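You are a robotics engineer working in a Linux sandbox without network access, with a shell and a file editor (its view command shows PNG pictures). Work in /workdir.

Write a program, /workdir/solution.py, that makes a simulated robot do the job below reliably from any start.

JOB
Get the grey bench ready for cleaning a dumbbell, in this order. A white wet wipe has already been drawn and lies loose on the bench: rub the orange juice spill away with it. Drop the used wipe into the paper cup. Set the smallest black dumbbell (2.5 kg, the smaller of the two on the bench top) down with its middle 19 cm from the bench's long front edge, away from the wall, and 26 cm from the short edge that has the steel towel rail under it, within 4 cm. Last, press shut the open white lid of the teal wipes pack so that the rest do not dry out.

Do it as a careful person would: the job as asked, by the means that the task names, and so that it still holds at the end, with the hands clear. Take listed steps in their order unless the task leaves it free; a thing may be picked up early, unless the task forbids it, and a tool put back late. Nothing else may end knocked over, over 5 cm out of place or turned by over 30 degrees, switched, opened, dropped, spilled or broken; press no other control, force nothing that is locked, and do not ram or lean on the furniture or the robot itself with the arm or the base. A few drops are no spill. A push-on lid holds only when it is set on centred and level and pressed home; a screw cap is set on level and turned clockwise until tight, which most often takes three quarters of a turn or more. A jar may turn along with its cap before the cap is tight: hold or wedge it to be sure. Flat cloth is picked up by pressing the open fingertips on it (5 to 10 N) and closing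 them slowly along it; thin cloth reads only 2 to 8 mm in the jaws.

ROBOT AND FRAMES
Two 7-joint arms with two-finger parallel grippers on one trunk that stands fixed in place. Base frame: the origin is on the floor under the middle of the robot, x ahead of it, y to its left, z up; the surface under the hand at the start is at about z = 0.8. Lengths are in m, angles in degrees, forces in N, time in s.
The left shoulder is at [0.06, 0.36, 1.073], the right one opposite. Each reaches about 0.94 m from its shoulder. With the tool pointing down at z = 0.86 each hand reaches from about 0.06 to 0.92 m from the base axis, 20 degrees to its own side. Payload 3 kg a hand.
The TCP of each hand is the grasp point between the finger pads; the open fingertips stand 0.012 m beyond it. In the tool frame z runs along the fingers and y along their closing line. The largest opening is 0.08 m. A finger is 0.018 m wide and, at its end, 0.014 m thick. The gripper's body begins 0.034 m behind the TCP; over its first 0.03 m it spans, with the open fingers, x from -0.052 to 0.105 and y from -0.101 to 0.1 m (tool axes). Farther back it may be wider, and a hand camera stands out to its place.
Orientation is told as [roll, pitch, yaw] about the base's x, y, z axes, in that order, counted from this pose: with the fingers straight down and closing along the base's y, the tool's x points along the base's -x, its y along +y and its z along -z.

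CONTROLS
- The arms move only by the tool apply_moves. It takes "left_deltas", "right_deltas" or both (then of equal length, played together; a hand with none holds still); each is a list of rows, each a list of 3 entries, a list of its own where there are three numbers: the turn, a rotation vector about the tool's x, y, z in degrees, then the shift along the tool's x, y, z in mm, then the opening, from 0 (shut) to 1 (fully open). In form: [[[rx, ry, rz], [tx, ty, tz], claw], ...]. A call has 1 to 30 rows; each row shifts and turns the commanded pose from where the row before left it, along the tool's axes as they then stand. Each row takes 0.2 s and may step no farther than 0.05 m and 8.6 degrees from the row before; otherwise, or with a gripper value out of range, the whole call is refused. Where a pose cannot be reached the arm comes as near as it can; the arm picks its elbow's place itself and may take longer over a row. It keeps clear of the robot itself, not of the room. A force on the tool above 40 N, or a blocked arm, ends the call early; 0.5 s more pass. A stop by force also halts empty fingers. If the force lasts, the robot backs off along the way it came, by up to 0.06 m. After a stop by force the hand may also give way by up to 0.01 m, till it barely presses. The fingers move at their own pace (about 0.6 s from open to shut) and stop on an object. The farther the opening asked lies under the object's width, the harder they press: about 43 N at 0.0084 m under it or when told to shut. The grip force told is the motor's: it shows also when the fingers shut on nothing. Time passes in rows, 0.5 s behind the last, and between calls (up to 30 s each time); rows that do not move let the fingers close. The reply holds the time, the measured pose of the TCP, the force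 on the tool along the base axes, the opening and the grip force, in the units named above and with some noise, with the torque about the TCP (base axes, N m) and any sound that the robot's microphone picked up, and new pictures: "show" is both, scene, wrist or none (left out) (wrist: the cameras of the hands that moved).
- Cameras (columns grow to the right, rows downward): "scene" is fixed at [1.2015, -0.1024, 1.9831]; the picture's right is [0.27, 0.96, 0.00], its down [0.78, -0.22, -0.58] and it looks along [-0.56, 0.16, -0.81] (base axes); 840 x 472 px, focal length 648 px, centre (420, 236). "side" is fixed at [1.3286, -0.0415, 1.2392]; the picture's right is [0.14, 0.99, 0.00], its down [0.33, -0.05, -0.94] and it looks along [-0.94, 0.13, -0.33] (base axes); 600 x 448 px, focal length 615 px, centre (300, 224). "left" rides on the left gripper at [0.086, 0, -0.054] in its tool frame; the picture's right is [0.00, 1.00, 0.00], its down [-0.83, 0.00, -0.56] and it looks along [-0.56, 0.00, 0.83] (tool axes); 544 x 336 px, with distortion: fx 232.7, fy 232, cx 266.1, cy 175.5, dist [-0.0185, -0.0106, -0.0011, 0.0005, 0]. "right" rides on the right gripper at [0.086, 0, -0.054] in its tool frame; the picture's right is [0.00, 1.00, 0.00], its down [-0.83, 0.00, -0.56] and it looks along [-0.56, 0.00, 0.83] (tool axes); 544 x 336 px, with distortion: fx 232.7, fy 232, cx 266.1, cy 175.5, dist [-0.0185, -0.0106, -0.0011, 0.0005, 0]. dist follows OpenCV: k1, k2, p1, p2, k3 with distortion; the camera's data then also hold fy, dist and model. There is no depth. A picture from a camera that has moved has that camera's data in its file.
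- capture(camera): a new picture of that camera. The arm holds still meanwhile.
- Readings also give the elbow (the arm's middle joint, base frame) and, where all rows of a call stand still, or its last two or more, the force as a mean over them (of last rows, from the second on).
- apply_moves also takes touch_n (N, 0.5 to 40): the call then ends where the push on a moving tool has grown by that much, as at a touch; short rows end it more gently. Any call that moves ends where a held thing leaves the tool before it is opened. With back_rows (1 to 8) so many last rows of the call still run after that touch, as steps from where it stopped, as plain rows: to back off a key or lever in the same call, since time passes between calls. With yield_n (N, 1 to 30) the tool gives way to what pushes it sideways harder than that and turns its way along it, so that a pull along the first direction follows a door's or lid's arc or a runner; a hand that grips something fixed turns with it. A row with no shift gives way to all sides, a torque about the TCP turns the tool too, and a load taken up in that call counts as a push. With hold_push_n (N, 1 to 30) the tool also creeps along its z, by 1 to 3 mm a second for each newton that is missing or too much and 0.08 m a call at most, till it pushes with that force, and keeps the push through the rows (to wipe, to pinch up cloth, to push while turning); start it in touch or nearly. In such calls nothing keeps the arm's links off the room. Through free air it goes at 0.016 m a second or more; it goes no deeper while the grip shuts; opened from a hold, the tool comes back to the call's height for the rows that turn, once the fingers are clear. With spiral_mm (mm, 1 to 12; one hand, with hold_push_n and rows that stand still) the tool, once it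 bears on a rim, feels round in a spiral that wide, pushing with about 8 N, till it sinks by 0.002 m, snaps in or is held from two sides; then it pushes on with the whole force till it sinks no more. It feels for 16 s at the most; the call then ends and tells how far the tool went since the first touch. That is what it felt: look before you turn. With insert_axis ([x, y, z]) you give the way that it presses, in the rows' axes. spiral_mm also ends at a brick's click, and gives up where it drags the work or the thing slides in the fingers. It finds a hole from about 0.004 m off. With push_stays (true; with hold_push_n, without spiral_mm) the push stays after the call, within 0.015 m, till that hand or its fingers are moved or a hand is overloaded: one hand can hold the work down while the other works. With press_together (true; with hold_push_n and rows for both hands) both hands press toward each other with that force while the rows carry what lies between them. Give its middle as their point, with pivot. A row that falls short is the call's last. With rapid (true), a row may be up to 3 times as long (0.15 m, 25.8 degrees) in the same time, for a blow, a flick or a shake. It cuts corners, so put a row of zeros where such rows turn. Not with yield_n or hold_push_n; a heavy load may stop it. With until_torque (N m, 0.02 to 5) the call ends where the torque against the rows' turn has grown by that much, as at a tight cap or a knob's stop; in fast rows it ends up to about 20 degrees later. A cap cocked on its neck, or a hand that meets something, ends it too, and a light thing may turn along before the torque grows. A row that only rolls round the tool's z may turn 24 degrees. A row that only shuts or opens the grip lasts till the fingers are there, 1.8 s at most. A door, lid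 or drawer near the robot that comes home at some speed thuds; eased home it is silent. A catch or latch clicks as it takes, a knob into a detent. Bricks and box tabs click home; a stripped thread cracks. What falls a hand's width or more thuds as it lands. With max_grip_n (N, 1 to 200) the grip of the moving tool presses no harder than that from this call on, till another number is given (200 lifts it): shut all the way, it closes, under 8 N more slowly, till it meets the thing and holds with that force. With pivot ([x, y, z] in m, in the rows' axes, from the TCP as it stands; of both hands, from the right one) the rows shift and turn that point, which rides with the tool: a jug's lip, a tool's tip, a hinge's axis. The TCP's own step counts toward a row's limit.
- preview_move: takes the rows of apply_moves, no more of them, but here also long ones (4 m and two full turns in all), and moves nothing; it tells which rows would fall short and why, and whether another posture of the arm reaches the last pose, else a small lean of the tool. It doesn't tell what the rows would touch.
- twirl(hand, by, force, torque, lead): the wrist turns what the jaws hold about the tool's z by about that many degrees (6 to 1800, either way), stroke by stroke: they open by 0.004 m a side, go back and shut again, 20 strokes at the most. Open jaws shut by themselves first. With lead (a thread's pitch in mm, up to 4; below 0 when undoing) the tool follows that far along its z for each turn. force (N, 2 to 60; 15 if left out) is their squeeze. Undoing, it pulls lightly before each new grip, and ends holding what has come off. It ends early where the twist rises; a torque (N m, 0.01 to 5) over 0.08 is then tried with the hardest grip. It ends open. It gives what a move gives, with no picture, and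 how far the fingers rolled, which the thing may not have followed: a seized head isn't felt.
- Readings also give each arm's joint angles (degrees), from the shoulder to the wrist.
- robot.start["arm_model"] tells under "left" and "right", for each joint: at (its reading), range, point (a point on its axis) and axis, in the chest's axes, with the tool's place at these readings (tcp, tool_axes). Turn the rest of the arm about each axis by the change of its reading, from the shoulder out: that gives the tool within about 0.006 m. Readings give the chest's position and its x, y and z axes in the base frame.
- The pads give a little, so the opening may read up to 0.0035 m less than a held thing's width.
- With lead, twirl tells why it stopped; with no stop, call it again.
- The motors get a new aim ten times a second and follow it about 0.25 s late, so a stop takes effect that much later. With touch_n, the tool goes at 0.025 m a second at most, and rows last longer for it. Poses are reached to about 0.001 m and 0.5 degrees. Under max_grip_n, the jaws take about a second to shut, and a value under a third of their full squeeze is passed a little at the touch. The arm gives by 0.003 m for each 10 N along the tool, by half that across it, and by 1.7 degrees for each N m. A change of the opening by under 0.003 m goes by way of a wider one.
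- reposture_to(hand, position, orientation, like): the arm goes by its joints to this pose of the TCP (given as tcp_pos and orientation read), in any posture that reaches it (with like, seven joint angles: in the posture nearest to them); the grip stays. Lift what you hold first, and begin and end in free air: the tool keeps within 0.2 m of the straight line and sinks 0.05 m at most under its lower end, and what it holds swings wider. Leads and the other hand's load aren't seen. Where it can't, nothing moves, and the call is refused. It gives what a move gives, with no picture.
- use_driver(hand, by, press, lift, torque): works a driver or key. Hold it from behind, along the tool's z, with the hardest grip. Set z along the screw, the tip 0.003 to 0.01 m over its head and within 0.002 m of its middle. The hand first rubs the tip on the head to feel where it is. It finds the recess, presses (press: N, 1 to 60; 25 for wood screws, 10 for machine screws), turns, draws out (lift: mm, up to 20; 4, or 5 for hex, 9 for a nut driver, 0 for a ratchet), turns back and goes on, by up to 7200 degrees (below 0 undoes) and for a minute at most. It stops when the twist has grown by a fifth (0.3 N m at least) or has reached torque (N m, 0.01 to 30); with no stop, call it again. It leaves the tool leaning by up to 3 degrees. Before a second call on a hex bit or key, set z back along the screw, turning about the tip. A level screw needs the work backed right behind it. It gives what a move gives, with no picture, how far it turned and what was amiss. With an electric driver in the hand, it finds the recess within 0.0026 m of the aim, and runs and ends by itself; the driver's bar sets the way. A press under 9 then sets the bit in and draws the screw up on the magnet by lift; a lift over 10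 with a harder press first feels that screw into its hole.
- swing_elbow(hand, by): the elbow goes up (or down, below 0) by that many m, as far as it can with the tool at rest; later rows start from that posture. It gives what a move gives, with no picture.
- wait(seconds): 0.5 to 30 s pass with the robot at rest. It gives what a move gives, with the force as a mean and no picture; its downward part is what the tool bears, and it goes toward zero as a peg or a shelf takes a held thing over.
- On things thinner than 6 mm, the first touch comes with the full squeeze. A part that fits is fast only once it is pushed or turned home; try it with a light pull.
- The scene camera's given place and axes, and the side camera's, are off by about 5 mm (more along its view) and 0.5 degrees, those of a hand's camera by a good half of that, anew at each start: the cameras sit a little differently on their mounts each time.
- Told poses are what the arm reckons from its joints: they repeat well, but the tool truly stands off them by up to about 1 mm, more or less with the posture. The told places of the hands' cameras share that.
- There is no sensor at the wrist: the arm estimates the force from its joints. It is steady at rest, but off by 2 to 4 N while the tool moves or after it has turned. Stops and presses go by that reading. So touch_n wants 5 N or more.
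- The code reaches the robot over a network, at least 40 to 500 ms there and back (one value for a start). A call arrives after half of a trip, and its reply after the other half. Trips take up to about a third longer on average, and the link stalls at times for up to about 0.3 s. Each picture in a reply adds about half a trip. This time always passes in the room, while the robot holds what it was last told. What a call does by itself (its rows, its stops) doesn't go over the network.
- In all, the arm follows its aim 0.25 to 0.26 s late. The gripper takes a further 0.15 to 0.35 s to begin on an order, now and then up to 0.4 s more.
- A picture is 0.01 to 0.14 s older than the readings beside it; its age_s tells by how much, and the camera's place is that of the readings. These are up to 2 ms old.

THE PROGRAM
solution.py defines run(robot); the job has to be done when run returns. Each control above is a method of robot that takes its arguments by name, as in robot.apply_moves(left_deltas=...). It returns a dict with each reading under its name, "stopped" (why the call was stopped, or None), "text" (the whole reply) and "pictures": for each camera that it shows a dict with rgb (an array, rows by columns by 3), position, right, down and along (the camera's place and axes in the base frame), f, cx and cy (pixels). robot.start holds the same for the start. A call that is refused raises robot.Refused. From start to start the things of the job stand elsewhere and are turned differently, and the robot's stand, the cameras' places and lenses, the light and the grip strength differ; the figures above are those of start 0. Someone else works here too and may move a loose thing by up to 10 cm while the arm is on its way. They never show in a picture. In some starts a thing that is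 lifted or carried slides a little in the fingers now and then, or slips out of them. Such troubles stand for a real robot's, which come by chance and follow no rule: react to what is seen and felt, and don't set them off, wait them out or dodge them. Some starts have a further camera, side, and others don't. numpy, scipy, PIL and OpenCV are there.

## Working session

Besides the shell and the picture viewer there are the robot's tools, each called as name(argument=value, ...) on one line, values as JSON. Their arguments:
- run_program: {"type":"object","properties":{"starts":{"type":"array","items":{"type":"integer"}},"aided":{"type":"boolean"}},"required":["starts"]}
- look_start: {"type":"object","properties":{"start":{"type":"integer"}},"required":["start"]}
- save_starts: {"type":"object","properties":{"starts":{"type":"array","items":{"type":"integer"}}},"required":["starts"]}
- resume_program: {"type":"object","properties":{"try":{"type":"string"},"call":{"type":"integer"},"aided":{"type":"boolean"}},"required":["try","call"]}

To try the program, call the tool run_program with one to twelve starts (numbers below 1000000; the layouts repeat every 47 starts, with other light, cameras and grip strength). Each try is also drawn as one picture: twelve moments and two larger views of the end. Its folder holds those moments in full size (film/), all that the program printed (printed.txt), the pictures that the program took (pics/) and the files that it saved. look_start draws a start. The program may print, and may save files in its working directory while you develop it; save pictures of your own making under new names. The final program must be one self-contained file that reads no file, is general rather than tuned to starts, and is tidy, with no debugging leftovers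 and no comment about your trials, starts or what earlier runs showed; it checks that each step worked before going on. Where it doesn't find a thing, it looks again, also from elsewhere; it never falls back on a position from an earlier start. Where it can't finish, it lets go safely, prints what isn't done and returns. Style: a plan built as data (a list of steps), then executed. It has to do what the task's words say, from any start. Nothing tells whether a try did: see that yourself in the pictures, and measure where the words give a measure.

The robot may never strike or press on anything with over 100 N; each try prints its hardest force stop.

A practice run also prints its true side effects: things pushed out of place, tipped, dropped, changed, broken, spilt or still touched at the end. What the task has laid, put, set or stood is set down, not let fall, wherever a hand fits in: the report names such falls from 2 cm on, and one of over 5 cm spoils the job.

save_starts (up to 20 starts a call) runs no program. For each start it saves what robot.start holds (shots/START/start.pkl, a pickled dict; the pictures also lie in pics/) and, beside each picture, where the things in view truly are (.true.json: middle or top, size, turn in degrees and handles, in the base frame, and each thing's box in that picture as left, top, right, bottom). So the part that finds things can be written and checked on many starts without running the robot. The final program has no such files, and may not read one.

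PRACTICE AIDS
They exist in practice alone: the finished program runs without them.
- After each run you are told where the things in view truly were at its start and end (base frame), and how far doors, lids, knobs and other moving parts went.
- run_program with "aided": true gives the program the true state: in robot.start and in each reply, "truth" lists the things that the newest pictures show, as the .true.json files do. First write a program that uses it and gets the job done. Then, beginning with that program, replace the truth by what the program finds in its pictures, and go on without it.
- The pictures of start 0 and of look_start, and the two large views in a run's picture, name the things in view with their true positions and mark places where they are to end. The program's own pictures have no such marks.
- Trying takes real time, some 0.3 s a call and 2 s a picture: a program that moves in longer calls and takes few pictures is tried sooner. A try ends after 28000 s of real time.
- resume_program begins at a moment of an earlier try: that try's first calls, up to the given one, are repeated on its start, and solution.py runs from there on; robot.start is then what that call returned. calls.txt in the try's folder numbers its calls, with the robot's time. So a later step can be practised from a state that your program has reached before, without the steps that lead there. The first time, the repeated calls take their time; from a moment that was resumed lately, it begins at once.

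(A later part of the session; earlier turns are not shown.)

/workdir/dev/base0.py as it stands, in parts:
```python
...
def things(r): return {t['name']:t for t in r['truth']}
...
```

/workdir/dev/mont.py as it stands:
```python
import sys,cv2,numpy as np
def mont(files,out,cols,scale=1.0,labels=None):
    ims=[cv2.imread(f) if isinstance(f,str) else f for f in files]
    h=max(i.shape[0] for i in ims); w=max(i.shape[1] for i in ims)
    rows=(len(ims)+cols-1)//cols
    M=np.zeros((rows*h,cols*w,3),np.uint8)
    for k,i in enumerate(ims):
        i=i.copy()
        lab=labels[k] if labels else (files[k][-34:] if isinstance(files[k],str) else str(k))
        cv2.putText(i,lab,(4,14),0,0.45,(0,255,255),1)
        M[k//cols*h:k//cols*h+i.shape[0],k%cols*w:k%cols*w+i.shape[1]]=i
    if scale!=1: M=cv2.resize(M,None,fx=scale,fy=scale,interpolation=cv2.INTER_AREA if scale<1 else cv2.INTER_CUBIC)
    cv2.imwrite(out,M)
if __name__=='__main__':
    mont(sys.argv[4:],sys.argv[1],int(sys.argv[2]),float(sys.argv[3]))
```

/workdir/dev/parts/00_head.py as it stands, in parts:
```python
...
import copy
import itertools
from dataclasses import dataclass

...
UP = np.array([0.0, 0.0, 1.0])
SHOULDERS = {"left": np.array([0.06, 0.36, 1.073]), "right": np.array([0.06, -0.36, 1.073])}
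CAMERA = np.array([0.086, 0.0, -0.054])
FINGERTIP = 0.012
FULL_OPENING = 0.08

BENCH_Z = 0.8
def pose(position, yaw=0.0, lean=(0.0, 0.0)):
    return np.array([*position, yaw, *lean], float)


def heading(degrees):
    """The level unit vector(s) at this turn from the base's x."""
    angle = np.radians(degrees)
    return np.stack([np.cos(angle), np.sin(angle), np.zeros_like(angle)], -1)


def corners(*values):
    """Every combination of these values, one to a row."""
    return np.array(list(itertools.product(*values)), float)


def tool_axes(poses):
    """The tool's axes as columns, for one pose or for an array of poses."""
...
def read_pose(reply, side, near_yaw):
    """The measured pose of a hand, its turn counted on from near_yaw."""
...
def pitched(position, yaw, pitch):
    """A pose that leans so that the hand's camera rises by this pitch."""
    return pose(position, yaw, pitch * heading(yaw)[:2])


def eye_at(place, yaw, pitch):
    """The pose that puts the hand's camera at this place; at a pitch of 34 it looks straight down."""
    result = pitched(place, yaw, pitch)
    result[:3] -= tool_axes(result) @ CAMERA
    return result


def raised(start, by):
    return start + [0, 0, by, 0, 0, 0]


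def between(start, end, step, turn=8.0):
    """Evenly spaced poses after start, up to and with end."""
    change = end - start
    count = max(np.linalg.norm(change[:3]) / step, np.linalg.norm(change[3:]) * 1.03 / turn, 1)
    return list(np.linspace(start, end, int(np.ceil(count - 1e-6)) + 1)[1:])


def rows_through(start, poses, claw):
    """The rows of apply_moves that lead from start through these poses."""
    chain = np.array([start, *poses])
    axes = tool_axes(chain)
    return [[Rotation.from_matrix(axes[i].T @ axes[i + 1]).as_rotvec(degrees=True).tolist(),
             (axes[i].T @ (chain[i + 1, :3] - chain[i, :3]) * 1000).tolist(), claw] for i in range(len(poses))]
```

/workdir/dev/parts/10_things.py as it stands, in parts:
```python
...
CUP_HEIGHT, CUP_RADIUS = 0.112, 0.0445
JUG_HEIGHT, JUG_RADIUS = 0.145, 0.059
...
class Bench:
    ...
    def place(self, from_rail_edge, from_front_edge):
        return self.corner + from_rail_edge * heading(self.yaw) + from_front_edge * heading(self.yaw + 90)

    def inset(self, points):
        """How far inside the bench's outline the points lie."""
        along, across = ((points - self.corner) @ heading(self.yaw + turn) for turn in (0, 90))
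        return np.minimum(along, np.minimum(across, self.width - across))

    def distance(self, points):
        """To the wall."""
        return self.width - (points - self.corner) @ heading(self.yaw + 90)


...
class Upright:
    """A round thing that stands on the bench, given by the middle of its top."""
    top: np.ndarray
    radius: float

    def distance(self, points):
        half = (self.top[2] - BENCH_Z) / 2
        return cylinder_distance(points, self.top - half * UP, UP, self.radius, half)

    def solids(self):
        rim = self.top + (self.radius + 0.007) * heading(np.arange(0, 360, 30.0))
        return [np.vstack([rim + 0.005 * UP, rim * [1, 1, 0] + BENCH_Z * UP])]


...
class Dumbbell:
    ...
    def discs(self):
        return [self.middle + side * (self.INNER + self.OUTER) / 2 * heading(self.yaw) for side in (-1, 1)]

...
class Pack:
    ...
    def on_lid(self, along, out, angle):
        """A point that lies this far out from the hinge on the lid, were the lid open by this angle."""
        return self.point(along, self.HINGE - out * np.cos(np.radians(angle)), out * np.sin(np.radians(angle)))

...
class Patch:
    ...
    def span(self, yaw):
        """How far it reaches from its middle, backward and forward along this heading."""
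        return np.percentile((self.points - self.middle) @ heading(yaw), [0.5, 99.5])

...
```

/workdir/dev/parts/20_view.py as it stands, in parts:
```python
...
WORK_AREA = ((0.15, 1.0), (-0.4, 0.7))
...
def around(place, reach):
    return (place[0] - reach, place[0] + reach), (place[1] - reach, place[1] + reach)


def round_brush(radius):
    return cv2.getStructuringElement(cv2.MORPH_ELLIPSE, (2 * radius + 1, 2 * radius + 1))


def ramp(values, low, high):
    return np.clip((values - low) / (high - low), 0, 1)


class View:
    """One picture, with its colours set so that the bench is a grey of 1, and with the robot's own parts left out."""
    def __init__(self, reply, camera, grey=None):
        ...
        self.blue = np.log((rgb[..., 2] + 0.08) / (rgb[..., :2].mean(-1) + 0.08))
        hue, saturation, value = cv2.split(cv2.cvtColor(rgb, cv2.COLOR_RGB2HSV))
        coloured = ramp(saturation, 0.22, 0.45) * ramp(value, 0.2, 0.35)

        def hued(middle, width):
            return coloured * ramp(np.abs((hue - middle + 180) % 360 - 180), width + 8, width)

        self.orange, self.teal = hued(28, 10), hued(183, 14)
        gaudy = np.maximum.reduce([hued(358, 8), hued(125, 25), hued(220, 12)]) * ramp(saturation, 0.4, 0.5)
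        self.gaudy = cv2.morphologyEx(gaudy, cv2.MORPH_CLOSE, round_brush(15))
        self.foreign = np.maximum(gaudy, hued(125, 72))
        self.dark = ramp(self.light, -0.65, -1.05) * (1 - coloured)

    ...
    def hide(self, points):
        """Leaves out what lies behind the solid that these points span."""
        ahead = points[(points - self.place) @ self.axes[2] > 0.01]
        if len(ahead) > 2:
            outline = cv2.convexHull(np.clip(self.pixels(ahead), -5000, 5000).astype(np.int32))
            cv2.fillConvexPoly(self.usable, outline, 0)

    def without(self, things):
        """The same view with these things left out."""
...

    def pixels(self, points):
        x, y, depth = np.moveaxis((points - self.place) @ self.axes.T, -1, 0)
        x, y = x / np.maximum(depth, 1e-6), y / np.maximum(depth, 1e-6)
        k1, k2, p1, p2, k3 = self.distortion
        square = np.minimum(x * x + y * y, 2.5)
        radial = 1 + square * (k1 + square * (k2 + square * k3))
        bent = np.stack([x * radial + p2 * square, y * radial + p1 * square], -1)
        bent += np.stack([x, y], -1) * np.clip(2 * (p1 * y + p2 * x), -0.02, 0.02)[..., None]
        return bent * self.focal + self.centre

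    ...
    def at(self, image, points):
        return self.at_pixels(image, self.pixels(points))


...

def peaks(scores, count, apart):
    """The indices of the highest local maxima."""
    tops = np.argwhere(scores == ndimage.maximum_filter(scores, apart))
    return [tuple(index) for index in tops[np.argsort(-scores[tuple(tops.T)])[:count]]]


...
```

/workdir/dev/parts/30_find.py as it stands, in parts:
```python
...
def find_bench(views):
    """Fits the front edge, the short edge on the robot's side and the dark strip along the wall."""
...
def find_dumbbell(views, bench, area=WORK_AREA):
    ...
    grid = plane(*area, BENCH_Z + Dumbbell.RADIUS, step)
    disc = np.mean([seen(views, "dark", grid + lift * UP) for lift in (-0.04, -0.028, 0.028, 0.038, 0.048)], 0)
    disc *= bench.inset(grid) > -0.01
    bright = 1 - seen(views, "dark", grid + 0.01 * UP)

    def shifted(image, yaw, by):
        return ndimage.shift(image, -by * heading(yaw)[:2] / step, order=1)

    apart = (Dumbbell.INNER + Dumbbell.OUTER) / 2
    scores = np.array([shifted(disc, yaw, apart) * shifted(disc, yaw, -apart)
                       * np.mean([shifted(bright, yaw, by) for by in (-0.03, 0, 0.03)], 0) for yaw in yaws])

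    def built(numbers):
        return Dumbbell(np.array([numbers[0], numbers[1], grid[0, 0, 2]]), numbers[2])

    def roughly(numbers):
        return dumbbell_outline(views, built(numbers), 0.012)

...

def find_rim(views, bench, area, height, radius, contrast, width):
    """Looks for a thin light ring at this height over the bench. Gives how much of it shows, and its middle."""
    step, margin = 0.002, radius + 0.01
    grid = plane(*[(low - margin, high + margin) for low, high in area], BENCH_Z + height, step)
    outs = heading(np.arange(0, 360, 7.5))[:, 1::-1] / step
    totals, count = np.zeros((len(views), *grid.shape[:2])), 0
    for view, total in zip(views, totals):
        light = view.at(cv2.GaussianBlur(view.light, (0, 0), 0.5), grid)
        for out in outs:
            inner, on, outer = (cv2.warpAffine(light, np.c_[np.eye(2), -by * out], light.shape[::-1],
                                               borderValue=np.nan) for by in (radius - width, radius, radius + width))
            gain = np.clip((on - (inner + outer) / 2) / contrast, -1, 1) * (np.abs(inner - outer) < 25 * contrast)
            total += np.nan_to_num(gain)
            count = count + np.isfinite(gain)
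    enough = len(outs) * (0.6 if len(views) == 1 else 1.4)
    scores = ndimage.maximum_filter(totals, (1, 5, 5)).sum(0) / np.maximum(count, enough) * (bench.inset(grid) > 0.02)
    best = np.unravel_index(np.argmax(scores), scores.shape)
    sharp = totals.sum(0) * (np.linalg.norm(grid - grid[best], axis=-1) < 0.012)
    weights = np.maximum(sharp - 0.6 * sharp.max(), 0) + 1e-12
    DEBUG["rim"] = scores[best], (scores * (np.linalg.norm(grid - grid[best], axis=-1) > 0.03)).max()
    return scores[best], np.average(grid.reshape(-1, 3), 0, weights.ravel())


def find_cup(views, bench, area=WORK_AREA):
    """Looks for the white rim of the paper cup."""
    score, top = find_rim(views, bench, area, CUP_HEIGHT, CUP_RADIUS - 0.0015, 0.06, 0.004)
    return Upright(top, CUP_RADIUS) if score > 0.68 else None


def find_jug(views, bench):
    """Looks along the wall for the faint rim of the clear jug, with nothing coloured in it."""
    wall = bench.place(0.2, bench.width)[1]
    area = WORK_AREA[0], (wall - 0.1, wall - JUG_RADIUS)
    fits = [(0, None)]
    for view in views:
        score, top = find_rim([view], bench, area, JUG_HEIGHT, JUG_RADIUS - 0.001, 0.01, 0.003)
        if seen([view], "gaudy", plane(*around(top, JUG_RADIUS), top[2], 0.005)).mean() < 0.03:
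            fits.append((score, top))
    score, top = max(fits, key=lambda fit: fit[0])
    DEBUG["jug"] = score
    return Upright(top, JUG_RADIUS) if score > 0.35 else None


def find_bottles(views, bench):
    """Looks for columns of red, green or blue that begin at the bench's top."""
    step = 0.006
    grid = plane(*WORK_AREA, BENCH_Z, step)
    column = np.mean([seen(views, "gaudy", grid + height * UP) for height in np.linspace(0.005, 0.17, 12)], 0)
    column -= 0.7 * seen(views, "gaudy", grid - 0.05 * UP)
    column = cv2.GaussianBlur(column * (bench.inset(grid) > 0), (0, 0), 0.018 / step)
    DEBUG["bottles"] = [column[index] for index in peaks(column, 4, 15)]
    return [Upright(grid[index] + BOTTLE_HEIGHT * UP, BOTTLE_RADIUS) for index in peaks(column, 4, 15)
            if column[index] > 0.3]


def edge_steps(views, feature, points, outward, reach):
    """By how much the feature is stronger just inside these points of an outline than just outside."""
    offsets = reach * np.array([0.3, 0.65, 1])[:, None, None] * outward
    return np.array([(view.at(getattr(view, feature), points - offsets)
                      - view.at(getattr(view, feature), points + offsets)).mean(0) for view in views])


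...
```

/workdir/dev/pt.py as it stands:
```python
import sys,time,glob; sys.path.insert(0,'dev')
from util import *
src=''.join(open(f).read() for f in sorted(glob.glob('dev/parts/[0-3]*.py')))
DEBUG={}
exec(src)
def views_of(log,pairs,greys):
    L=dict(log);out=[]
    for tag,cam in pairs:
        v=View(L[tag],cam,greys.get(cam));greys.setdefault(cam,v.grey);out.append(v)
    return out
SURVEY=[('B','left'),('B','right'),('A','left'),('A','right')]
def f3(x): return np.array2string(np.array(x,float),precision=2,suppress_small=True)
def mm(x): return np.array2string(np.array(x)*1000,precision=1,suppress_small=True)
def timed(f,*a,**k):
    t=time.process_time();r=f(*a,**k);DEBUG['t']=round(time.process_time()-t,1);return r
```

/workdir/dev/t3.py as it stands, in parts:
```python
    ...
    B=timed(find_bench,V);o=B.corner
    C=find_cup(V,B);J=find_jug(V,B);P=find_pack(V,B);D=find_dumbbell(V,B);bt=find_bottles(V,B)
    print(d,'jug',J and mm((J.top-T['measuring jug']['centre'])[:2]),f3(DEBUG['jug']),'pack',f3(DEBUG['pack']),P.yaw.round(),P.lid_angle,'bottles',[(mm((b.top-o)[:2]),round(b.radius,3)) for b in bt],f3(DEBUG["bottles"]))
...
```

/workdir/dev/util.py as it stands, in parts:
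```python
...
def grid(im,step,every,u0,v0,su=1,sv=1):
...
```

```bash
cd /workdir; python3 - <<'EOF'
p='dev/parts/20_view.py';s=open(p).read()
s=s.replace('''        gaudy = np.maximum.reduce([hued(358, 8), hued(125, 25), hued(220, 12)]) * ramp(saturation, 0.4, 0.5)
        self.gaudy = cv2.morphologyEx(gaudy, cv2.MORPH_CLOSE, round_brush(15))
''','''        self.gaudy = np.maximum.reduce([hued(358, 8), hued(125, 25), hued(220, 12)]) * ramp(saturation, 0.4, 0.5)
''').replace("np.maximum(gaudy, hued(125, 72))","np.maximum(self.gaudy, hued(125, 72))")
open(p,'w').write(s)
p='dev/parts/30_find.py';s=open(p).read()
a=s.index('    DEBUG["bottles"]');b=s.index('def edge_steps')
s=s[:a]+'''    bottles = []
    DEBUG["bottles"] = []
    while column.max() > 0.42:
        DEBUG["bottles"].append(column.max())
        foot = grid[np.unravel_index(np.argmax(column), column.shape)]
        bottles.append(Upright(foot + BOTTLE_HEIGHT * UP, BOTTLE_RADIUS))
        column[np.linalg.norm(grid - foot, axis=-1) < 0.06] = 0
    return bottles


'''+s[b:]
open(p,'w').write(s)
EOF
python3 dev/t3.py | grep bottles | cut -c1-250
cat > dev/parts/40_hand.py <<'EOF'
# The hands.

ROOM, TIGHT = 0.03, 0.003  # the gap to other things that a hand would like, and the least that it takes
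YAWS = np.arange(-250, 251, 10.0)
PARKED = {"left": pose([0.42, 0.32, 1.2]), "right": pose([0.45, -0.38, 1.15])}
WAD = np.vstack([corners([0.052, -0.052], [-0.009, 0.009], [-0.015, 0.018]),
                 corners([0.02, -0.02], [-0.025, 0.025], [-0.02, 0.025])])  # a pinched wipe, in the tool's frame


class Setback(Exception):
    """Something went otherwise than meant. The step is taken up again from a fresh look."""


def hand_points(claw):
    """Points on the skin of a hand, in the tool's frame."""
    gap = claw * FULL_OPENING / 2
    fingers = [corners([-0.009, 0.009], [-gap - thick, -gap, gap, gap + thick], [z])
               for z, thick in ((FINGERTIP, 0.014), (-0.011, 0.02))]
    body = corners([-0.03, 0.03], np.linspace(-0.104, 0.104, 11), [-0.034, -0.07, -0.105])
    ends = corners([0], [-0.104, 0.104], [-0.034, -0.07, -0.105])
    box = corners([-0.052], [-0.018, 0.018], [-0.045, -0.082])
    camera = [corners([x], [-0.021, 0.021], [z])
              for x, z in ((0.055, -0.07), (0.075, -0.06), (0.093, -0.048), (0.113, -0.066), (0.1, -0.09))]
    wrist = [0.06 * heading(np.arange(0, 360, 30.0)) + z * UP for z in (-0.14, -0.18, -0.22)]
    return np.vstack([*fingers, body, ends, box, *camera, *wrist])


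def gaps(poses, points, things):
    """How near these points of the tool come to each of the things as it goes through these poses."""
    poses = np.array(poses)
    swept = poses[:, None, :3] + points @ tool_axes(poses).transpose(0, 2, 1)
    return np.array([ROOM] + [thing.distance(swept).min() for thing in things])


def may_reach(side, poses):
    """A quick guess from the arm's length and the wrist's range of turn."""
    back = -tool_axes(poses)[..., 2]
    wrist = poses[..., :3] + 0.207 * back - SHOULDERS[side]
    along = (wrist * back).sum(-1)
    stretch = np.hypot(along, np.sqrt((wrist ** 2).sum(-1) - along ** 2) - 0.088)
    turn = (poses[..., 3] - np.degrees(np.arctan2(wrist[..., 1], wrist[..., 0]))) * (1 if side == "left" else -1)
    return (stretch < 0.71) & (turn > -198) & (turn < 108)


class Hand:
    """One arm. It keeps track of the commanded pose, from which apply_moves counts its rows."""

    def __init__(self, robot, side):
        self.robot, self.side, self.reply = robot, side, robot.start
        self.aim = read_pose(self.reply, side, 0)
        self.claw = min(self.width / FULL_OPENING, 1.0)
        self.sounds = ""
        self.grey = None

    @property
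    def width(self):
        return self.reply[self.side + "_width"]

    @property
    def load(self):
        return -self.reply[self.side + "_contact_force"][2]

    @property
    def holds(self):
        return self.claw == 0 and self.width > 0.0012

    def _take(self, reply):
        self.reply = reply
        self.sounds += str(reply.get("heard", ""))
        reached = read_pose(reply, self.side, self.aim[3])
        miss = reached - self.aim
        if reply["stopped"] or np.linalg.norm(miss[:3]) > 0.003 or np.linalg.norm(miss[3:]) > 2:
            self.aim = reached

    def move(self, poses, **options):
        """Goes through these poses, one to a row. Tells whether a touch that was asked for ended the move."""
        for first in range(0, len(poses), 30):
            batch = poses[first:first + 30]
            reply = self.robot.apply_moves(**{self.side + "_deltas": rows_through(self.aim, batch, self.claw)}, **options)
            self.aim = np.array(batch[-1])
            self._take(reply)
            if reply["stopped"] and "touch_n" in options and "as much as was asked" in reply["stopped"]:
                return True
            if reply["stopped"]:
                raise Setback(f"the {self.side} arm was stopped: {reply['stopped'].splitlines()[0]}")
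            if self.aim[3] != batch[-1][3] and first + 30 < len(poses):
                return self.follow(poses[first + 30:], **options)
        return False

    def go(self, target, step=0.04, **options):
        """Goes in a straight line."""
        for _ in range(3):
            if self.move(between(self.aim, target, step), **options):
                return True
            if np.linalg.norm(self.aim[:3] - target[:3]) < 0.004:
                return False
        raise Setback(f"the {self.side} arm falls short of its aim")

    def feel(self, target, slack, force=6):
        """Goes slowly toward the target until it touches something within this slack of it. Tells whether it did."""
        for _ in range(3):
            touched = self.go(target, 0.005, touch_n=force)
            if not touched or np.linalg.norm(self.aim[:3] - target[:3]) < slack:
                return touched
        raise Setback(f"the {self.side} hand met something on its way")

    def grip(self, claw, **options):
        self.claw = claw
        self.move([self.aim], **options)

    def pause(self, seconds):
        self._take(self.robot.wait(seconds=seconds))

    def travel(self, target, things, step=0.04):
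        """Goes straight to the target where the way is free, and else over what stands in it."""
        points = np.vstack([hand_points(max(self.claw, self.width / FULL_OPENING))] + [WAD + 0.02 * UP] * self.holds)
        wanted = gaps([self.aim, target], points, things).clip(max=ROOM) - 0.003
        routes = [[target]] + [[raised(end, z - end[2]) for end in (self.aim, target)] + [target]
                               for z in np.arange(max(self.aim[2], target[2]), 1.25, 0.03)]

        def is_free(route):
            poses = [one for start, end in zip([self.aim] + route, route) for one in between(start, end, 0.02)]
            return np.all(gaps(poses, points, things) >= wanted)

        for stop in next(filter(is_free, routes), routes[-1]):
            if np.abs(stop - self.aim).max() > 0.001:
                self.go(stop, step)

    def can_go(self, way):
        poses = between(self.aim, way[0], 0.2, 30) + list(way[1:])
        rows = rows_through(self.aim, poses[:30], self.claw)
        return "fall short" not in self.robot.preview_move(**{self.side + "_deltas": rows})["text"]

    def choose(self, options, points, things, yaw=None):
        """Of these pairs of a way (a list of poses) and its cost, the way that is roomy, upright and within reach."""
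        ways = np.array([way for way, _ in options])
        turns = np.abs(ways[:, 0, 3] - (self.aim[3] if yaw is None else yaw))
        costs = (np.array([cost for _, cost in options]) + (np.linalg.norm(ways[:, 0, 4:], axis=1) / 55) ** 2
                 + turns / 2000 + 0.04 * (turns > 3))
        queue = sorted((costs[i], i, False) for i in np.flatnonzero(may_reach(self.side, ways).all(1)))
        refusals = 0
        while queue and refusals < 25:
            cost, index, weighed = heapq.heappop(queue)
            if not weighed:
                room = gaps(ways[index], points, things)
                if room.min() > TIGHT:
                    heapq.heappush(queue, (cost + np.sum(ramp(room, ROOM, 0) ** 2), index, True))
            elif self.can_go(ways[index]):
                return ways[index]
            else:
                refusals += 1
        raise Setback(f"the {self.side} hand finds no free way to its work")

    def look(self):
        reply = self.robot.capture(camera=self.side)
        view = View(reply, self.side, self.grey)
        self.grey = view.grey
        if self.holds:
            view.hide(self.aim[:3] + WAD @ tool_axes(self.aim).T)
        return view


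EOF
```

```text
runs/007_start1 jug [-11.4  -1.5] 0.55 pack [0.57 1.  ] 90.0 125 bottles [('[626.8 674.2]', 0.05), ('[398.8 686.2]', 0.05), ('[566.8 656.2]', 0.05), ('[446.8 722.2]', 0.05)] [0.71 0.66 0.59 0.45]
runs/007_start12 jug [-19.1  -3.9] 0.72 pack [0.6 1. ] 90.0 125 bottles [('[397.1 692.6]', 0.05), ('[445.1 728.6]', 0.05), ('[553.1 632.6]', 0.05)] [0.64 0.48 0.43]
runs/007_start15 jug [-9.3 -7.8] 0.7 pack [0.56 0.95] 90.0 125 bottles [('[623.6 670.1]', 0.05), ('[395.6 682.1]', 0.05), ('[563.6 652.1]', 0.05), ('[449.6 712.1]', 0.05), ('[671.6 706.1]', 0.05)] [0.79 0.64 0.61 0.56 0.49]
runs/007_start18 jug [-15.6  -6.3] 0.84 pack [0.65 1.  ] 90.0 125 bottles [('[393.  681.8]', 0.05), ('[429.  729.8]', 0.05)] [0.65 0.45]
runs/007_start19 jug None 0. pack [0.62 1.  ] 90.0 125 bottles [('[636.6 673.5]', 0.05), ('[402.6 679.5]', 0.05), ('[576.6 649.5]', 0.05), ('[450.6 715.5]', 0.05), ('[528.6 613.5]', 0.05)] [0.78 0.65 0.62 0.55 0.42]Traceback (most recent call last):
  File "/workdir/dev/t3.py", line 10, in <module>
    ju=timed(find_juice,[v.without(things) for v in V],B);print('   juice',mm(ju.middle-o),mm(ju.span(0)),mm(ju.span(90)),f3(DEBUG['juice']),DEBUG['t'])
                         ~~~~~~~~~^^^^^^^^
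  File "<string>", line 299, in without
AttributeError: 'NoneType' object has no attribute 'solids'
```

```bash
cd /workdir; python3 - <<'EOF'
p='dev/parts/30_find.py';s=open(p).read()
s=s.replace('def find_rim(views, bench, area, height, radius, contrast, width):','def find_rim(views, bench, area, height, radius, contrast, width, least):')
s=s.replace('''    enough = len(outs) * (0.6 if len(views) == 1 else 1.4)
    scores = ndimage.maximum_filter(totals, (1, 5, 5)).sum(0) / np.maximum(count, enough) * (bench.inset(grid) > 0.02)
''','''    scores = ndimage.maximum_filter(totals, (1, 5, 5)).sum(0) / np.maximum(count, least * len(outs))
    scores *= bench.inset(grid) > 0.02
''')
s=s.replace('''    score, top = find_rim(views, bench, area, CUP_HEIGHT, CUP_RADIUS - 0.0015, 0.06, 0.004)
''','''    score, top = find_rim(views, bench, area, CUP_HEIGHT, CUP_RADIUS - 0.0015, contrast=0.06, width=0.004,
                          least=0.6 if len(views) == 1 else 1.4)
''')
a=s.index('def find_jug');b=s.index('def find_bottles')
s=s[:a]+'''def find_jug(views, bench):
    """Looks along the wall for the faint rim of the clear jug."""
    wall = bench.place(0.2, bench.width)[1]
    area = WORK_AREA[0], (wall - 0.1, wall - JUG_RADIUS)
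    score, top = max((find_rim([view], bench, area, JUG_HEIGHT, JUG_RADIUS - 0.001, contrast=0.01, width=0.003, least=1)
                      for view in views), key=lambda fit: fit[0])
    DEBUG["jug"] = score
    return Upright(top, JUG_RADIUS) if score > 0.35 else None


'''+s[b:]
s=s.replace("column.max() > 0.42","column.max() > 0.5")
open(p,'w').write(s)

p='dev/parts/00_head.py';s=open(p).read()
s=s.replace('import itertools\n','import heapq\nimport itertools\n')
s=s.replace('''def between(''','''def backed(start, by):
    """The pose drawn back along the fingers."""
    return start - [*by * tool_axes(start)[:, 2], 0, 0, 0]


def apart(one, other):
    """The level distance between two places."""
    return np.hypot(*(one[:2] - other[:2]))


def between(''')
open(p,'w').write(s)
p='dev/parts/30_find.py';s=open(p).read()
s=s.replace("    apart = (Dumbbell.INNER","    spread = (Dumbbell.INNER").replace("shifted(disc, yaw, apart) * shifted(disc, yaw, -apart)","shifted(disc, yaw, spread) * shifted(disc, yaw, -spread)")
open(p,'w').write(s)
p='dev/parts/20_view.py';s=open(p).read()
s=s.replace("def peaks(scores, count, apart)","def peaks(scores, count, spacing)").replace("maximum_filter(scores, apart)","maximum_filter(scores, spacing)")
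s=s.replace('''    def pixels(self, points):''','''    def shows(self, thing):
        return np.isfinite(self.at(self.light, np.vstack(thing.solids()))).mean() > 0.8

    def pixels(self, points):''')
open(p,'w').write(s)
p='dev/parts/10_things.py';s=open(p).read()
s=s.replace('''    top: np.ndarray
    radius: float
''','''    middle: np.ndarray  # of its top
    radius: float
''').replace("A round thing that stands on the bench, given by the middle of its top.","A round thing that stands on the bench.").replace("self.top","self.middle")
open(p,'w').write(s)

p='dev/parts/40_hand.py';s=open(p).read()
a=s.index('    def move(');b=s.index('    def feel(')
s=s[:a]+'''    def move(self, poses, **options):
        """Goes through up to 30 poses, one to a row. Tells whether a touch that was asked for ended the move."""
        reply = self.robot.apply_moves(**{self.side + "_deltas": rows_through(self.aim, poses, self.claw)}, **options)
        self.aim = np.array(poses[-1])
        self._take(reply)
        if reply["stopped"] and "as much as was asked" not in reply["stopped"]:
            raise Setback(f"the {self.side} arm {reply['stopped'].splitlines()[0]}")
        return bool(reply["stopped"])

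    def go(self, target, step=0.04, **options):
        """Goes in a straight line."""
        for _ in range(4):
            if self.move(between(self.aim, target, step)[:30], **options):
                return True
            if np.linalg.norm(self.aim[:3] - target[:3]) < 0.005 and np.linalg.norm(self.aim[3:] - target[3:]) < 3:
                return False
        raise Setback(f"the {self.side} arm falls short of its aim")

'''+s[b:]
open(p,'w').write(s)
EOF
sed -i 's/J=find_jug(V,B);P=find_pack(V,B);D=find_dumbbell(V,B);bt=find_bottles(V,B)/P=find_pack(V,B);D=find_dumbbell(V,B);bt=find_bottles(V,B);J=find_jug([v.without([C,P,D]+bt) for v in V],B)/; s/\.top/.middle/g' dev/t3.py
python3 dev/t3.py | grep bottles | cut -c1-250
cat > dev/parts/50_job.py <<'EOF'
# The job: what is known of the bench, and how it is kept up to date.

SURVEYS = [
    {"right": [pose([0.62, -0.1, 1.14], 30), eye_at([0.4, -0.12, 1.22], 0, 28)],
     "left": [pose([0.6, 0.3, 1.17]), eye_at([0.42, 0.3, 1.26], 0, 24)]},
    {"right": [eye_at([0.62, -0.02, 1.24], 20, 20), eye_at([0.36, -0.02, 1.2], 0, 15)],
     "left": [eye_at([0.62, 0.26, 1.26], -20, 18), eye_at([0.38, 0.22, 1.24], 0, 15)]},
    {"right": [eye_at([0.5, -0.2, 1.15], 45, 5), eye_at([0.48, -0.02, 1.3], 0, 25)],
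     "left": [eye_at([0.5, 0.36, 1.22], -50, 8), eye_at([0.48, 0.24, 1.3], 0, 25)]},
]
SOLID_FINDERS = {"cup": find_cup, "pack": find_pack, "dumbbell": find_dumbbell}
FLAT_FINDERS = {"juice": find_juice, "wipe": find_wipe}


class Job:
    def __init__(self, robot):
        self.left, self.right = Hand(robot, "left"), Hand(robot, "right")
        self.bench = None
        self.things = {}
        self.bystanders = []
        self.wipe_is_used = False

    def obstacles(self, but=None):
        solids = [thing for name, thing in self.things.items() if name in SOLID_FINDERS and name != but]
        return solids + self.bystanders + [self.bench] * (self.bench is not None)

    def travel(self, hand, target):
        """Takes one hand to the target, once the other is out of its way."""
        other = self.right if hand is self.left else self.left
        if apart(other.aim, PARKED[other.side]) > 0.01:
            self.park(other)
        hand.travel(target, self.obstacles())

    def park(self, hand):
        hand.travel(PARKED[hand.side], self.obstacles())

    def unhidden(self, views, name):
        """The views without the things that could be taken for this one."""
        rivals = [thing for thing in self.obstacles() if thing is not self.bench]
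        if name == "wipe" and not self.wipe_is_used and "juice" in self.things:
            rivals.append(self.things["juice"])
        return [view.without(rivals) for view in views]

    def spot(self, name, views, area=WORK_AREA):
        """Looks for a thing in these views, and notes where it is. Tells whether it was found."""
        if name in SOLID_FINDERS:
            found = SOLID_FINDERS[name](views, self.bench, area)
        else:
            found = FLAT_FINDERS[name](self.unhidden(views, name), self.bench, area)
        if name == "pack" and found and not found.lid_angle and name in self.things:
            found.yaw += 180 * np.round((self.things[name].yaw - found.yaw) / 180)
        if found:
            self.things[name] = found
        return found is not None

    def notice_moves(self, view):
        """Notes the new place of any thing that this view plainly shows to have been moved."""
        for name, find in SOLID_FINDERS.items():
            known = self.things[name]
            found = view.shows(known) and find([view], self.bench, around(known.middle, 0.24))
            if found and view.shows(found) and 0.025 < apart(found.middle, known.middle) < 0.13:
                self.spot(name, [view], around(known.middle, 0.24))

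    def survey(self, *flat_things):
        """Looks over the bench with both hands, from new places each time, until all that is needed is found."""
        missing = [*SOLID_FINDERS, *flat_things]
        for viewpoints in SURVEYS:
            views = []
            for hand in (self.right, self.left):
                hand.claw = hand.claw if hand.holds else NEARLY_SHUT
                for viewpoint in viewpoints[hand.side]:
                    self.travel(hand, viewpoint)
                    views.append(hand.look())
            self.bench = self.bench or find_bench(views)
            if self.bench:
                missing = [name for name in missing if name in FLAT_FINDERS or not self.spot(name, views)]
                if not self.bystanders:
                    self.bystanders = find_bottles(views, self.bench)
                    self.bystanders += filter(None, [find_jug(self.unhidden(views, "jug"), self.bench)])
                if not set(missing) & set(SOLID_FINDERS):
                    missing = [name for name in missing if not self.spot(name, views)]
                if not missing:
                    return
        raise Setback(f"the {missing[0] if self.bench else 'bench'} is nowhere to be seen")

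    def look_down(self, hand, point, yaw=None, slant=60):
        """Takes a picture of a point from above, clear of the fingers and of what they hold."""
        off_centre, height = (24 if hand.holds else 15), 0.26
        options = []
        for turn, pitch in corners(YAWS, [-20, -10, 0, 10, 18]):
            sight = CAMERA_TILT - off_centre - pitch
            eye = point + height * (UP - np.tan(np.radians(sight)) * heading(turn))
            options.append(([eye_at(eye, turn, pitch)], (sight / slant) ** 2))
        self.travel(hand, hand.choose(options, hand_points(hand.claw), self.obstacles(), yaw)[0])
        view = hand.look()
        self.notice_moves(view)
        return view

    def home_in(self, hand, name, plan):
        """Comes down toward a thing, looking on the way, as it may have been moved. Gives the way to go on by.

        plan(yaw) gives a way for the thing as last seen, best at this turn; the way begins close over the thing.
        """
        def found_in(view):
            return self.spot(name, [view], around(self.things[name].middle, 0.22))

        way, seen_before = plan(None), None
        for _ in range(4):
            if not found_in(self.look_down(hand, self.things[name].middle, way[0][3])):
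                raise Setback(f"the {name} is no longer where it was")
            from_above = self.things[name].middle
            way = plan(way[0][3])
            self.travel(hand, way[0])
            if seen_before is not None and apart(seen_before, from_above) < 0.01:
                return way
            if found_in(hand.look()) and apart(self.things[name].middle, from_above) < 0.02:
                return way
            seen_before = from_above
        raise Setback(f"the {name} does not stay in one place")


EOF
cat > dev/parts/60_steps.py <<'EOF'
# The steps. Each returns once it has seen that its part holds, and raises Setback otherwise.

def look_over_bench(job):
    job.survey("juice", "wipe")


def take_wipe(job):
    """Pinches the wipe up with the left hand, unless that holds it already."""
    hand = job.left
    if hand.holds:
        return

    def plan(yaw):
        wipe, options = job.things["wipe"], []
        for turn in YAWS:
            length = np.ptp(wipe.span(turn))
            for pitch in (-20, -10, 0, 10, 20, 30):
                grasp = pitched([*wipe.middle[:2], BENCH_Z + FINGERTIP], turn, pitch)
                options.append(([backed(grasp, 0.075), backed(grasp, 0.035), grasp], 4 * length))
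        return hand.choose(options, hand_points(1), job.obstacles(), yaw)

    hand.claw = 1.0
    _, low, grasp = job.home_in(hand, "wipe", plan)
    hand.go(low, 0.015)
    hand.feel(backed(grasp, -0.012), slack=0.026)
    hand.go(backed(hand.aim, 0.003))
    hand.grip(0.0)
    hand.go(backed(grasp, 0.06), 0.015)
    if not hand.holds:
        raise Setback("the fingers missed the wipe")


def plan_strokes(job, juice):
    """Strokes across the juice, along the fingers' closing line, so that the pinched wipe lies broadside on."""
    options = []
    for turn in YAWS:
        ahead, aside = heading(turn), heading(turn + 90)
        lane = min(np.ptp(juice.span(turn)) / 4, 0.014)
        for pitch, shift, run_out in corners([-15, 0, 15, 28], [-0.024, -0.012, 0, 0.012, 0.024], [0.03, 0.012]):
            middle = juice.middle + (juice.span(turn).mean() + shift) * ahead + FINGERTIP * UP
            ends = juice.span(turn + 90) + [-run_out, run_out]
            loop = [pitched(middle + side * lane * ahead + along * aside, turn, pitch)
                    for side in (1, -1) for along in np.linspace(*ends[::side], 3)]
            options.append(([raised(loop[0], 0.05), *loop], (shift / 0.03) ** 2 + 0.2 * (run_out < 0.02)))
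    return job.left.choose(options, hand_points(0), job.obstacles())


def rub_juice_away(job):
    hand = job.left
    spill = job.things["juice"]
    for rubs in itertools.count():
        take_wipe(job)
        view = job.look_down(hand, spill.middle)
        if not hand.holds:
            raise Setback("the wipe has slipped out")
        if not job.spot("juice", [view], around(spill.middle, 0.06)) and job.wipe_is_used:
            return
        if rubs == 4:
            raise Setback("some juice is left")
        hover, *loop = plan_strokes(job, job.things["juice"])
        job.travel(hand, hover)
        hand.feel(raised(loop[0], -0.012), slack=0.03)
        job.wipe_is_used = True
        for lap in (loop + loop[:1], loop[:1] + loop[::-1]):
            lap = [raised(stop, hand.aim[2] - stop[2]) for stop in lap]
            hand.move([one for start, end in zip([hand.aim] + lap, lap[1:]) for one in between(start, end, 0.016)],
                      hold_push_n=5)
        hand.go(raised(hand.aim, 0.05), 0.015)


def drop_wipe_into_cup(job):
    hand = job.left

    def plan(yaw):
        rim, options = job.things["cup"].middle, []
        leans = [(0, 0)] + [lean * heading(toward)[:2] for lean, toward in corners([10, 20, 30, 40], range(0, 360, 45))]
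        for turn, lean, share in itertools.product(YAWS, leans, (1, 0.4)):
            depth = 0.022 * share * (1 - np.hypot(*lean) / 40)
            way = [pose(rim + height * UP, turn, lean) for height in (0.07, 0.03, -depth)]
            options.append((way, 0.6 * (1 - share)))
        return hand.choose(options, hand_points(0.3), job.obstacles(but="cup"), yaw)

    take_wipe(job)
    hover, _, inside = job.home_in(hand, "cup", plan)
    hand.feel(inside, slack=0.025)
    hand.grip(0.33)
    hand.pause(1.0)
    hand.go(hover, 0.01)
    view = job.look_down(hand, job.things["cup"].middle, slant=25)
    job.spot("cup", [view], around(job.things["cup"].middle, 0.12))
    if not cup_holds_wipe(view, job.things["cup"]):
        raise Setback("the wipe is not seen in the cup")


def cup_holds_wipe(view, cup):
    return True


def set_down(hand):
    """Lowers a held dumbbell until the bench bears it, and lets go without setting it rolling."""
    resting = raised(hand.aim, BENCH_Z + Dumbbell.RADIUS - hand.aim[2])
    hand.go(raised(resting, -0.012), 0.003, touch_n=15)
    for _ in range(8):
        if hand.load < 6:
            break
        hand.move([raised(hand.aim, -0.0015)])
    hand.grip(0.54)
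    hand.pause(1.0)
    hand.grip(0.75)
    hand.go(raised(hand.aim, 0.075), 0.015)


def place_dumbbell(job, from_front_edge, from_rail_edge, within):
    hand, pitch, lift = job.right, 9, 0.014
    goal = job.bench.place(from_rail_edge, from_front_edge) + Dumbbell.RADIUS * UP
    carried = Dumbbell(np.zeros(3), 0).solids()[0] * 0.9

    def plan(yaw):
        dumbbell, options = job.things["dumbbell"], []
        for flip, turn, detour in corners([-360, -180, 0, 180], range(-90, 91, 15), [0, -0.05, 0.05]):
            grasp = pitched(dumbbell.middle, dumbbell.yaw + flip, pitch)
            end = pitched(goal + lift * UP, grasp[3] + turn, pitch)
            halfway = pitched((grasp + end)[:3] / 2 + detour * heading(job.bench.yaw + 90), grasp[3] + turn / 2, pitch)
            halfway[2] = end[2]
            carry = [*np.linspace(raised(grasp, lift), halfway, 3), *np.linspace(halfway, end, 3)[1:]]
            options.append(([raised(grasp, 0.075), grasp, *carry], abs(turn) / 400 + 4 * abs(detour)))
        return hand.choose(options, np.vstack([hand_points(0.75), carried]), job.obstacles(but="dumbbell"), yaw)

    def is_placed():
        view = job.look_down(hand, job.things["dumbbell"].middle)
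        if not job.spot("dumbbell", [view], around(job.things["dumbbell"].middle, 0.22)):
            raise Setback("the dumbbell is no longer where it was")
        return apart(job.things["dumbbell"].middle, goal) < within / 2

    hand.claw = 0.75
    if apart(job.things["dumbbell"].middle, goal) < within and is_placed():
        return
    _, grasp, *carry = job.home_in(hand, "dumbbell", plan)
    if hand.feel(grasp, slack=0.005, force=8):
        hand.go(raised(hand.aim, 0.002))
    hand.grip(0.0)
    if abs(hand.width - 2 * Dumbbell.HANDLE) > 0.008:
        raise Setback("the fingers missed the dumbbell's handle")
    hand.go(carry[0], 0.004)
    for stop in carry[2::2]:
        if not hand.holds:
            raise Setback("the dumbbell has slipped out")
        hand.go(stop, 0.01)
    job.things["dumbbell"] = Dumbbell(goal, carry[-1][3])
    set_down(hand)
    if not is_placed():
        raise Setback("the dumbbell lies off its place")


def shut_lid(job):
    hand, radius = job.left, 0.056

    def arc(pack, turn, along, lean, angles):
        """The fingertips' leading edge follows the back of the lid about the hinge."""
        crosswise = np.radians(turn - pack.yaw)
        edge = 0.009 * abs(np.cos(crosswise)) + (0.014 + NEARLY_SHUT * FULL_OPENING / 2) * abs(np.sin(crosswise))
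        tips = pack.on_lid(along, radius, np.array(angles)) + edge * heading(pack.yaw)
        return [backed(pose(tip, turn, lean), FINGERTIP) for tip in tips]

    def plan(yaw):
        pack, options = job.things["pack"], []
        leans = [(0, 0)] + [12 * heading(pack.yaw + toward)[:2] for toward in (90, 180, 270)]
        for turn, along, lean in itertools.product(YAWS, (0, -0.02, 0.02), leans):
            first, *rest = arc(pack, turn, along, lean, range(125, 10, -10))
            behind = first + [*0.027 * heading(pack.yaw), 0, 0, 0] - [0, 0, 0.005, 0, 0, 0]
            over = raised(rest[-1], 0.1)
            way = [over, raised(behind, over[2] - behind[2]), behind, first, *rest, raised(rest[-1], -0.014)]
            options.append((way, 10 * abs(along) + 0.3 * np.sin(np.radians(turn - pack.yaw)) ** 2))
        return hand.choose(options, hand_points(NEARLY_SHUT), job.obstacles(but="pack"), yaw)

    hand.claw = NEARLY_SHUT
    over, high, behind, *sweep, shut = job.home_in(hand, "pack", plan)
    hand.go(high, 0.03)
    hand.feel(behind, slack=0.004)
    hand.sounds = ""
    hand.move(between(hand.aim, sweep[0], 0.01) + sweep[1:])
    for force in (6, 10, 16):
        hand.go(raised(shut, -0.015), 0.003, touch_n=force)
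        if "click" in hand.sounds:
            break
    pressed_home = "click" in hand.sounds or hand.aim[2] < shut[2] + 0.008
    hand.go(over, 0.02)
    view = job.look_down(hand, job.things["pack"].middle)
    if not job.spot("pack", [view], around(job.things["pack"].middle, 0.22)) or job.things["pack"].lid_angle:
        raise Setback("the lid is not seen to be down")
    if not pressed_home:
        raise Setback("the lid has not latched")


def clear_hands(job):
    for hand in (job.left, job.right):
        job.park(hand)


def back_off(job):
    """Sets a held dumbbell down and takes both hands up out of the work. A held wipe is kept."""
    for hand in (job.right, job.left):
        if hand.aim[2] > BENCH_Z + 0.19:
            continue
        if hand is job.right and hand.holds:
            set_down(hand)
        elif hand is job.right and hand.claw == 0:
            hand.grip(0.75)
        hand.go(raised(hand.aim, 0.05), 0.015)


def let_go(job):
    """Leaves nothing in the hands, and takes them away from the bench."""
    back_off(job)
    if job.left.holds:
        resting = pose([*job.things["wipe"].middle[:2], BENCH_Z + FINGERTIP + 0.01], 0)
        job.travel(job.left, raised(resting, 0.06))
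        job.left.feel(resting, slack=0.06)
        job.left.grip(0.6)
        back_off(job)
    clear_hands(job)


EOF
cat > dev/parts/70_plan.py <<'EOF'
# The plan.

@dataclass
class Step:
    task: str
    action: object
    needs_wipe: bool = False
    tries: int = 4


PLAN = [
    Step("look over the bench", look_over_bench, tries=1),
    Step("rub the juice away", rub_juice_away, needs_wipe=True, tries=6),
    Step("drop the wipe into the cup", drop_wipe_into_cup, needs_wipe=True, tries=6),
    Step("set the small dumbbell in its place",
         functools.partial(place_dumbbell, from_front_edge=0.19, from_rail_edge=0.26, within=0.04), tries=6),
    Step("press the lid shut", shut_lid),
    Step("take the hands away", clear_hands),
]


def carry_out(job, step, mishaps):
    """Tries a step until it holds, with a fresh look over the bench after each setback."""
    for attempt in range(step.tries):
        try:
            if attempt:
                back_off(job)
                job.survey(*["wipe"] * (step.needs_wipe and not job.left.holds))
            step.action(job)
            return True
        except mishaps as mishap:
            print(f"While trying to {step.task}: {mishap}.")
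    return False


def run(robot):
    job, mishaps = Job(robot), (Setback, robot.Refused)
    for number, step in enumerate(PLAN):
        if not carry_out(job, step, mishaps):
            try:
                let_go(job)
            except mishaps as mishap:
                print(f"While letting go: {mishap}.")
            print("Not done:", "; ".join(undone.task for undone in PLAN[number:]))
            return
        print("Done:", step.task)
EOF
python3 - <<'EOF'
p='dev/parts/00_head.py';s=open(p).read()
s=s.replace('import heapq\n','import functools\nimport heapq\n')
s=s.replace('''FINGERTIP = 0.012
FULL_OPENING = 0.08
''','''CAMERA_TILT = 34  # from the fingers' direction
FINGERTIP = 0.012
FULL_OPENING = 0.08
NEARLY_SHUT = 0.1
''').replace("at a pitch of 34 it looks straight down","pitched by CAMERA_TILT, it looks straight down")
open(p,'w').write(s)
EOF
cat > dev/tail.py <<'EOF'


# ---- dev harness ----
import pickle, time
_run = run
LOG = []
def _f(x): return np.array2string(np.array(x, float), precision=3, suppress_small=True, max_line_width=300, separator=' ')
class _Spy:
    def __init__(s, robot):
        s.r = robot; s.start = robot.start; s.Refused = robot.Refused; s.n = 0; s.T = {}
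        s.see(robot.start)
    def see(s, r):
        for t in r.get('truth', []): s.T[t['name']] = t
    def __getattr__(s, name):
        def call(**k):
            s.n += 1
            try: r = getattr(s.r, name)(**k)
            except s.Refused as e:
                OUT.write(f'{s.n} {name} REFUSED {e}\n'); raise
            s.see(r)
            if name == 'preview_move':
                if 'every row' not in r['text']: OUT.write(f'{s.n} preview {r["text"][:170]}\n')
                return r
            side = k.get('camera') or ('left' if 'left_deltas' in k else 'right' if 'right_deltas' in k else None)
            if name == 'capture':
                q = {a: b for a, b in r.items() if a not in ('text', 'pictures')}
                q['pictures'] = {c: {**{a: b for a, b in p.items() if a != 'rgb'}, 'png': cv2.imencode('.png', p['rgb'])[1]} for c, p in r['pictures'].items()}
                LOG.append((s.n, q)); OUT.write(f'{s.n} capture {side}\n')
            elif side:
                rows = k[side + '_deltas']
                OUT.write(f"{s.n} t={r['time']} {side} n={len(rows)} c={rows[0][2]} { {a: b for a, b in k.items() if 'deltas' not in a} or ''} {_f(read_pose(r, side, 0))} F={r[side + '_contact_force']} w={r[side + '_width']} ey={r[side + '_elbow'][1]:.2f} {r.get('heard', '')} {(r['stopped'] or '')[:110]!r}\n")
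            OUT.flush()
            return r
        return call
def _wrap_spot():
    spot = Job.spot
    names = {'cup': 'paper cup', 'pack': 'wipes pack', 'dumbbell': 'short two and a half kilo dumbbell', 'wipe': 'drawn wet wipe'}
    def spy(job, name, views, area=WORK_AREA):
        ok = spot(job, name, views, area); t = job.left.robot.T.get(names.get(name))
        th = job.things.get(name)
        extra = (f' yaw={th.yaw:.1f}' if hasattr(th, 'yaw') else '') + (f' lid={th.lid_angle}' if hasattr(th, 'lid_angle') else '')
        OUT.write(f"   spot {name} {_f(th.middle[:2]) if ok else None}{extra} score={_f(DEBUG.get('rim' if name == 'cup' else name, 0))}" + (f" err={_f((th.middle - t['centre'])[:2])}" if ok and t else '') + '\n')
        return ok
    Job.spot = spy
    choose = Hand.choose
    def spy2(hand, options, points, things, yaw=None):
        t = time.process_time(); way = choose(hand, options, points, things, yaw)
        OUT.write(f"   choose {len(options)} -> {_f(way[0])} gap={gaps(way, points, things)[1:].min():.3f} cpu={time.process_time() - t:.1f}\n")
        return way
    Hand.choose = spy2
def run(robot):
    global OUT, print
    OUT = open('trace.txt', 'w'); _print = print
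    def print(*a):
        _print(*a); OUT.write('>>> ' + ' '.join(map(str, a)) + '\n')
    _wrap_spot()
    try: _run(_Spy(robot))
    finally:
        OUT.close(); pickle.dump(LOG, open('log.pkl', 'wb'))
EOF
cat > dev/build.sh <<'EOF'
#!/bin/sh
# dev build (with trace harness) or final build
cd /workdir
if [ "$1" = final ]; then cat dev/parts/[0-7]*.py | grep -v 'DEBUG\[' > solution.py
else (cat dev/parts/[0-7]*.py; echo 'DEBUG = {}'; cat dev/tail.py) > solution.py; fi
python3 -c "import ast;ast.parse(open('solution.py').read())" && wc -l solution.py
EOF
chmod +x dev/build.sh; dev/build.sh; python3 -c "import solution"; python3 -m pyflakes solution.py 2>&1 | head
```

```text
runs/007_start1 jug [-11.4  -1.5] 0.55 pack [0.57 1.  ] 90.0 125 bottles [('[626.8 674.2]', 0.05), ('[398.8 686.2]', 0.05), ('[566.8 656.2]', 0.05)] [0.71 0.66 0.59]
runs/007_start12 jug [-19.1  -3.9] 0.72 pack [0.6 1. ] 90.0 125 bottles [('[397.1 692.6]', 0.05)] [0.64]
runs/007_start15 jug [-9.3 -7.8] 0.7 pack [0.56 0.95] 90.0 125 bottles [('[623.6 670.1]', 0.05), ('[395.6 682.1]', 0.05), ('[563.6 652.1]', 0.05), ('[449.6 712.1]', 0.05)] [0.79 0.64 0.61 0.56]
runs/007_start18 jug [-15.6  -6.3] 0.84 pack [0.65 1.  ] 90.0 125 bottles [('[393.  681.8]', 0.05)] [0.65]
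runs/007_start19 jug [-10.2  -3.7] 0.52 pack [0.62 1.  ] 90.0 125 bottles [('[636.6 673.5]', 0.05), ('[402.6 679.5]', 0.05), ('[576.6 649.5]', 0.05), ('[450.6 715.5]', 0.05)] [0.78 0.65 0.62 0.55]
runs/007_start54 jug [-15.    0.7] 0.63 pack [0.56 0.99] 91.0 125 bottles [('[625.5 679.8]', 0.05), ('[397.5 691.8]', 0.05), ('[565.5 661.8]', 0.05)] [0.73 0.65 0.6 ]
runs/007_start56 jug [-13.4  -5.4] 0.72 pack [0.66 1.  ] 91.0 125 bottles [('[619.3 685.8]', 0.05), ('[397.3 691.8]', 0.05), ('[565.3 655.8]', 0.05), ('[445.3 727.8]', 0.05)] [0.78 0.64 0.62 0.54]
runs/007_start8 jug [-15.3  -2.3] 0.56 pack [0.62 1.  ] 90.0 125 bottles [('[629.9 674. ]', 0.05), ('[407.9 692. ]', 0.05), ('[569.9 656. ]', 0.05)] [0.74 0.68 0.6 ]
1227 solution.py
python3.13: No module named pyflakes
```

```bash
cd /workdir; python3 - <<'EOF'
p='dev/parts/60_steps.py';s=open(p).read()
s=s.replace('''            hand.move([one for start, end in zip([hand.aim] + lap, lap[1:]) for one in between(start, end, 0.016)],
                      hold_push_n=5)
''','''            hand.move(through([hand.aim, *lap[1:]], 0.016)[:30], hold_push_n=5)
''')
open(p,'w').write(s)
p='dev/parts/40_hand.py';s=open(p).read()
s=s.replace('''            poses = [one for start, end in zip([self.aim] + route, route) for one in between(start, end, 0.02)]
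            return np.all(gaps(poses, points, things) >= wanted)
''','''            return np.all(gaps(through([self.aim, *route], 0.02), points, things) >= wanted)
''')
open(p,'w').write(s)
p='dev/parts/00_head.py';s=open(p).read()
s=s.replace('''def rows_through(''','''def through(stops, step):
    """Evenly spaced poses from the first of these stops on through all the others."""
    return [one for start, end in zip(stops, stops[1:]) for one in between(start, end, step)]


def rows_through(''')
open(p,'w').write(s)
EOF
dev/build.sh
```

```text
1230 solution.py
```

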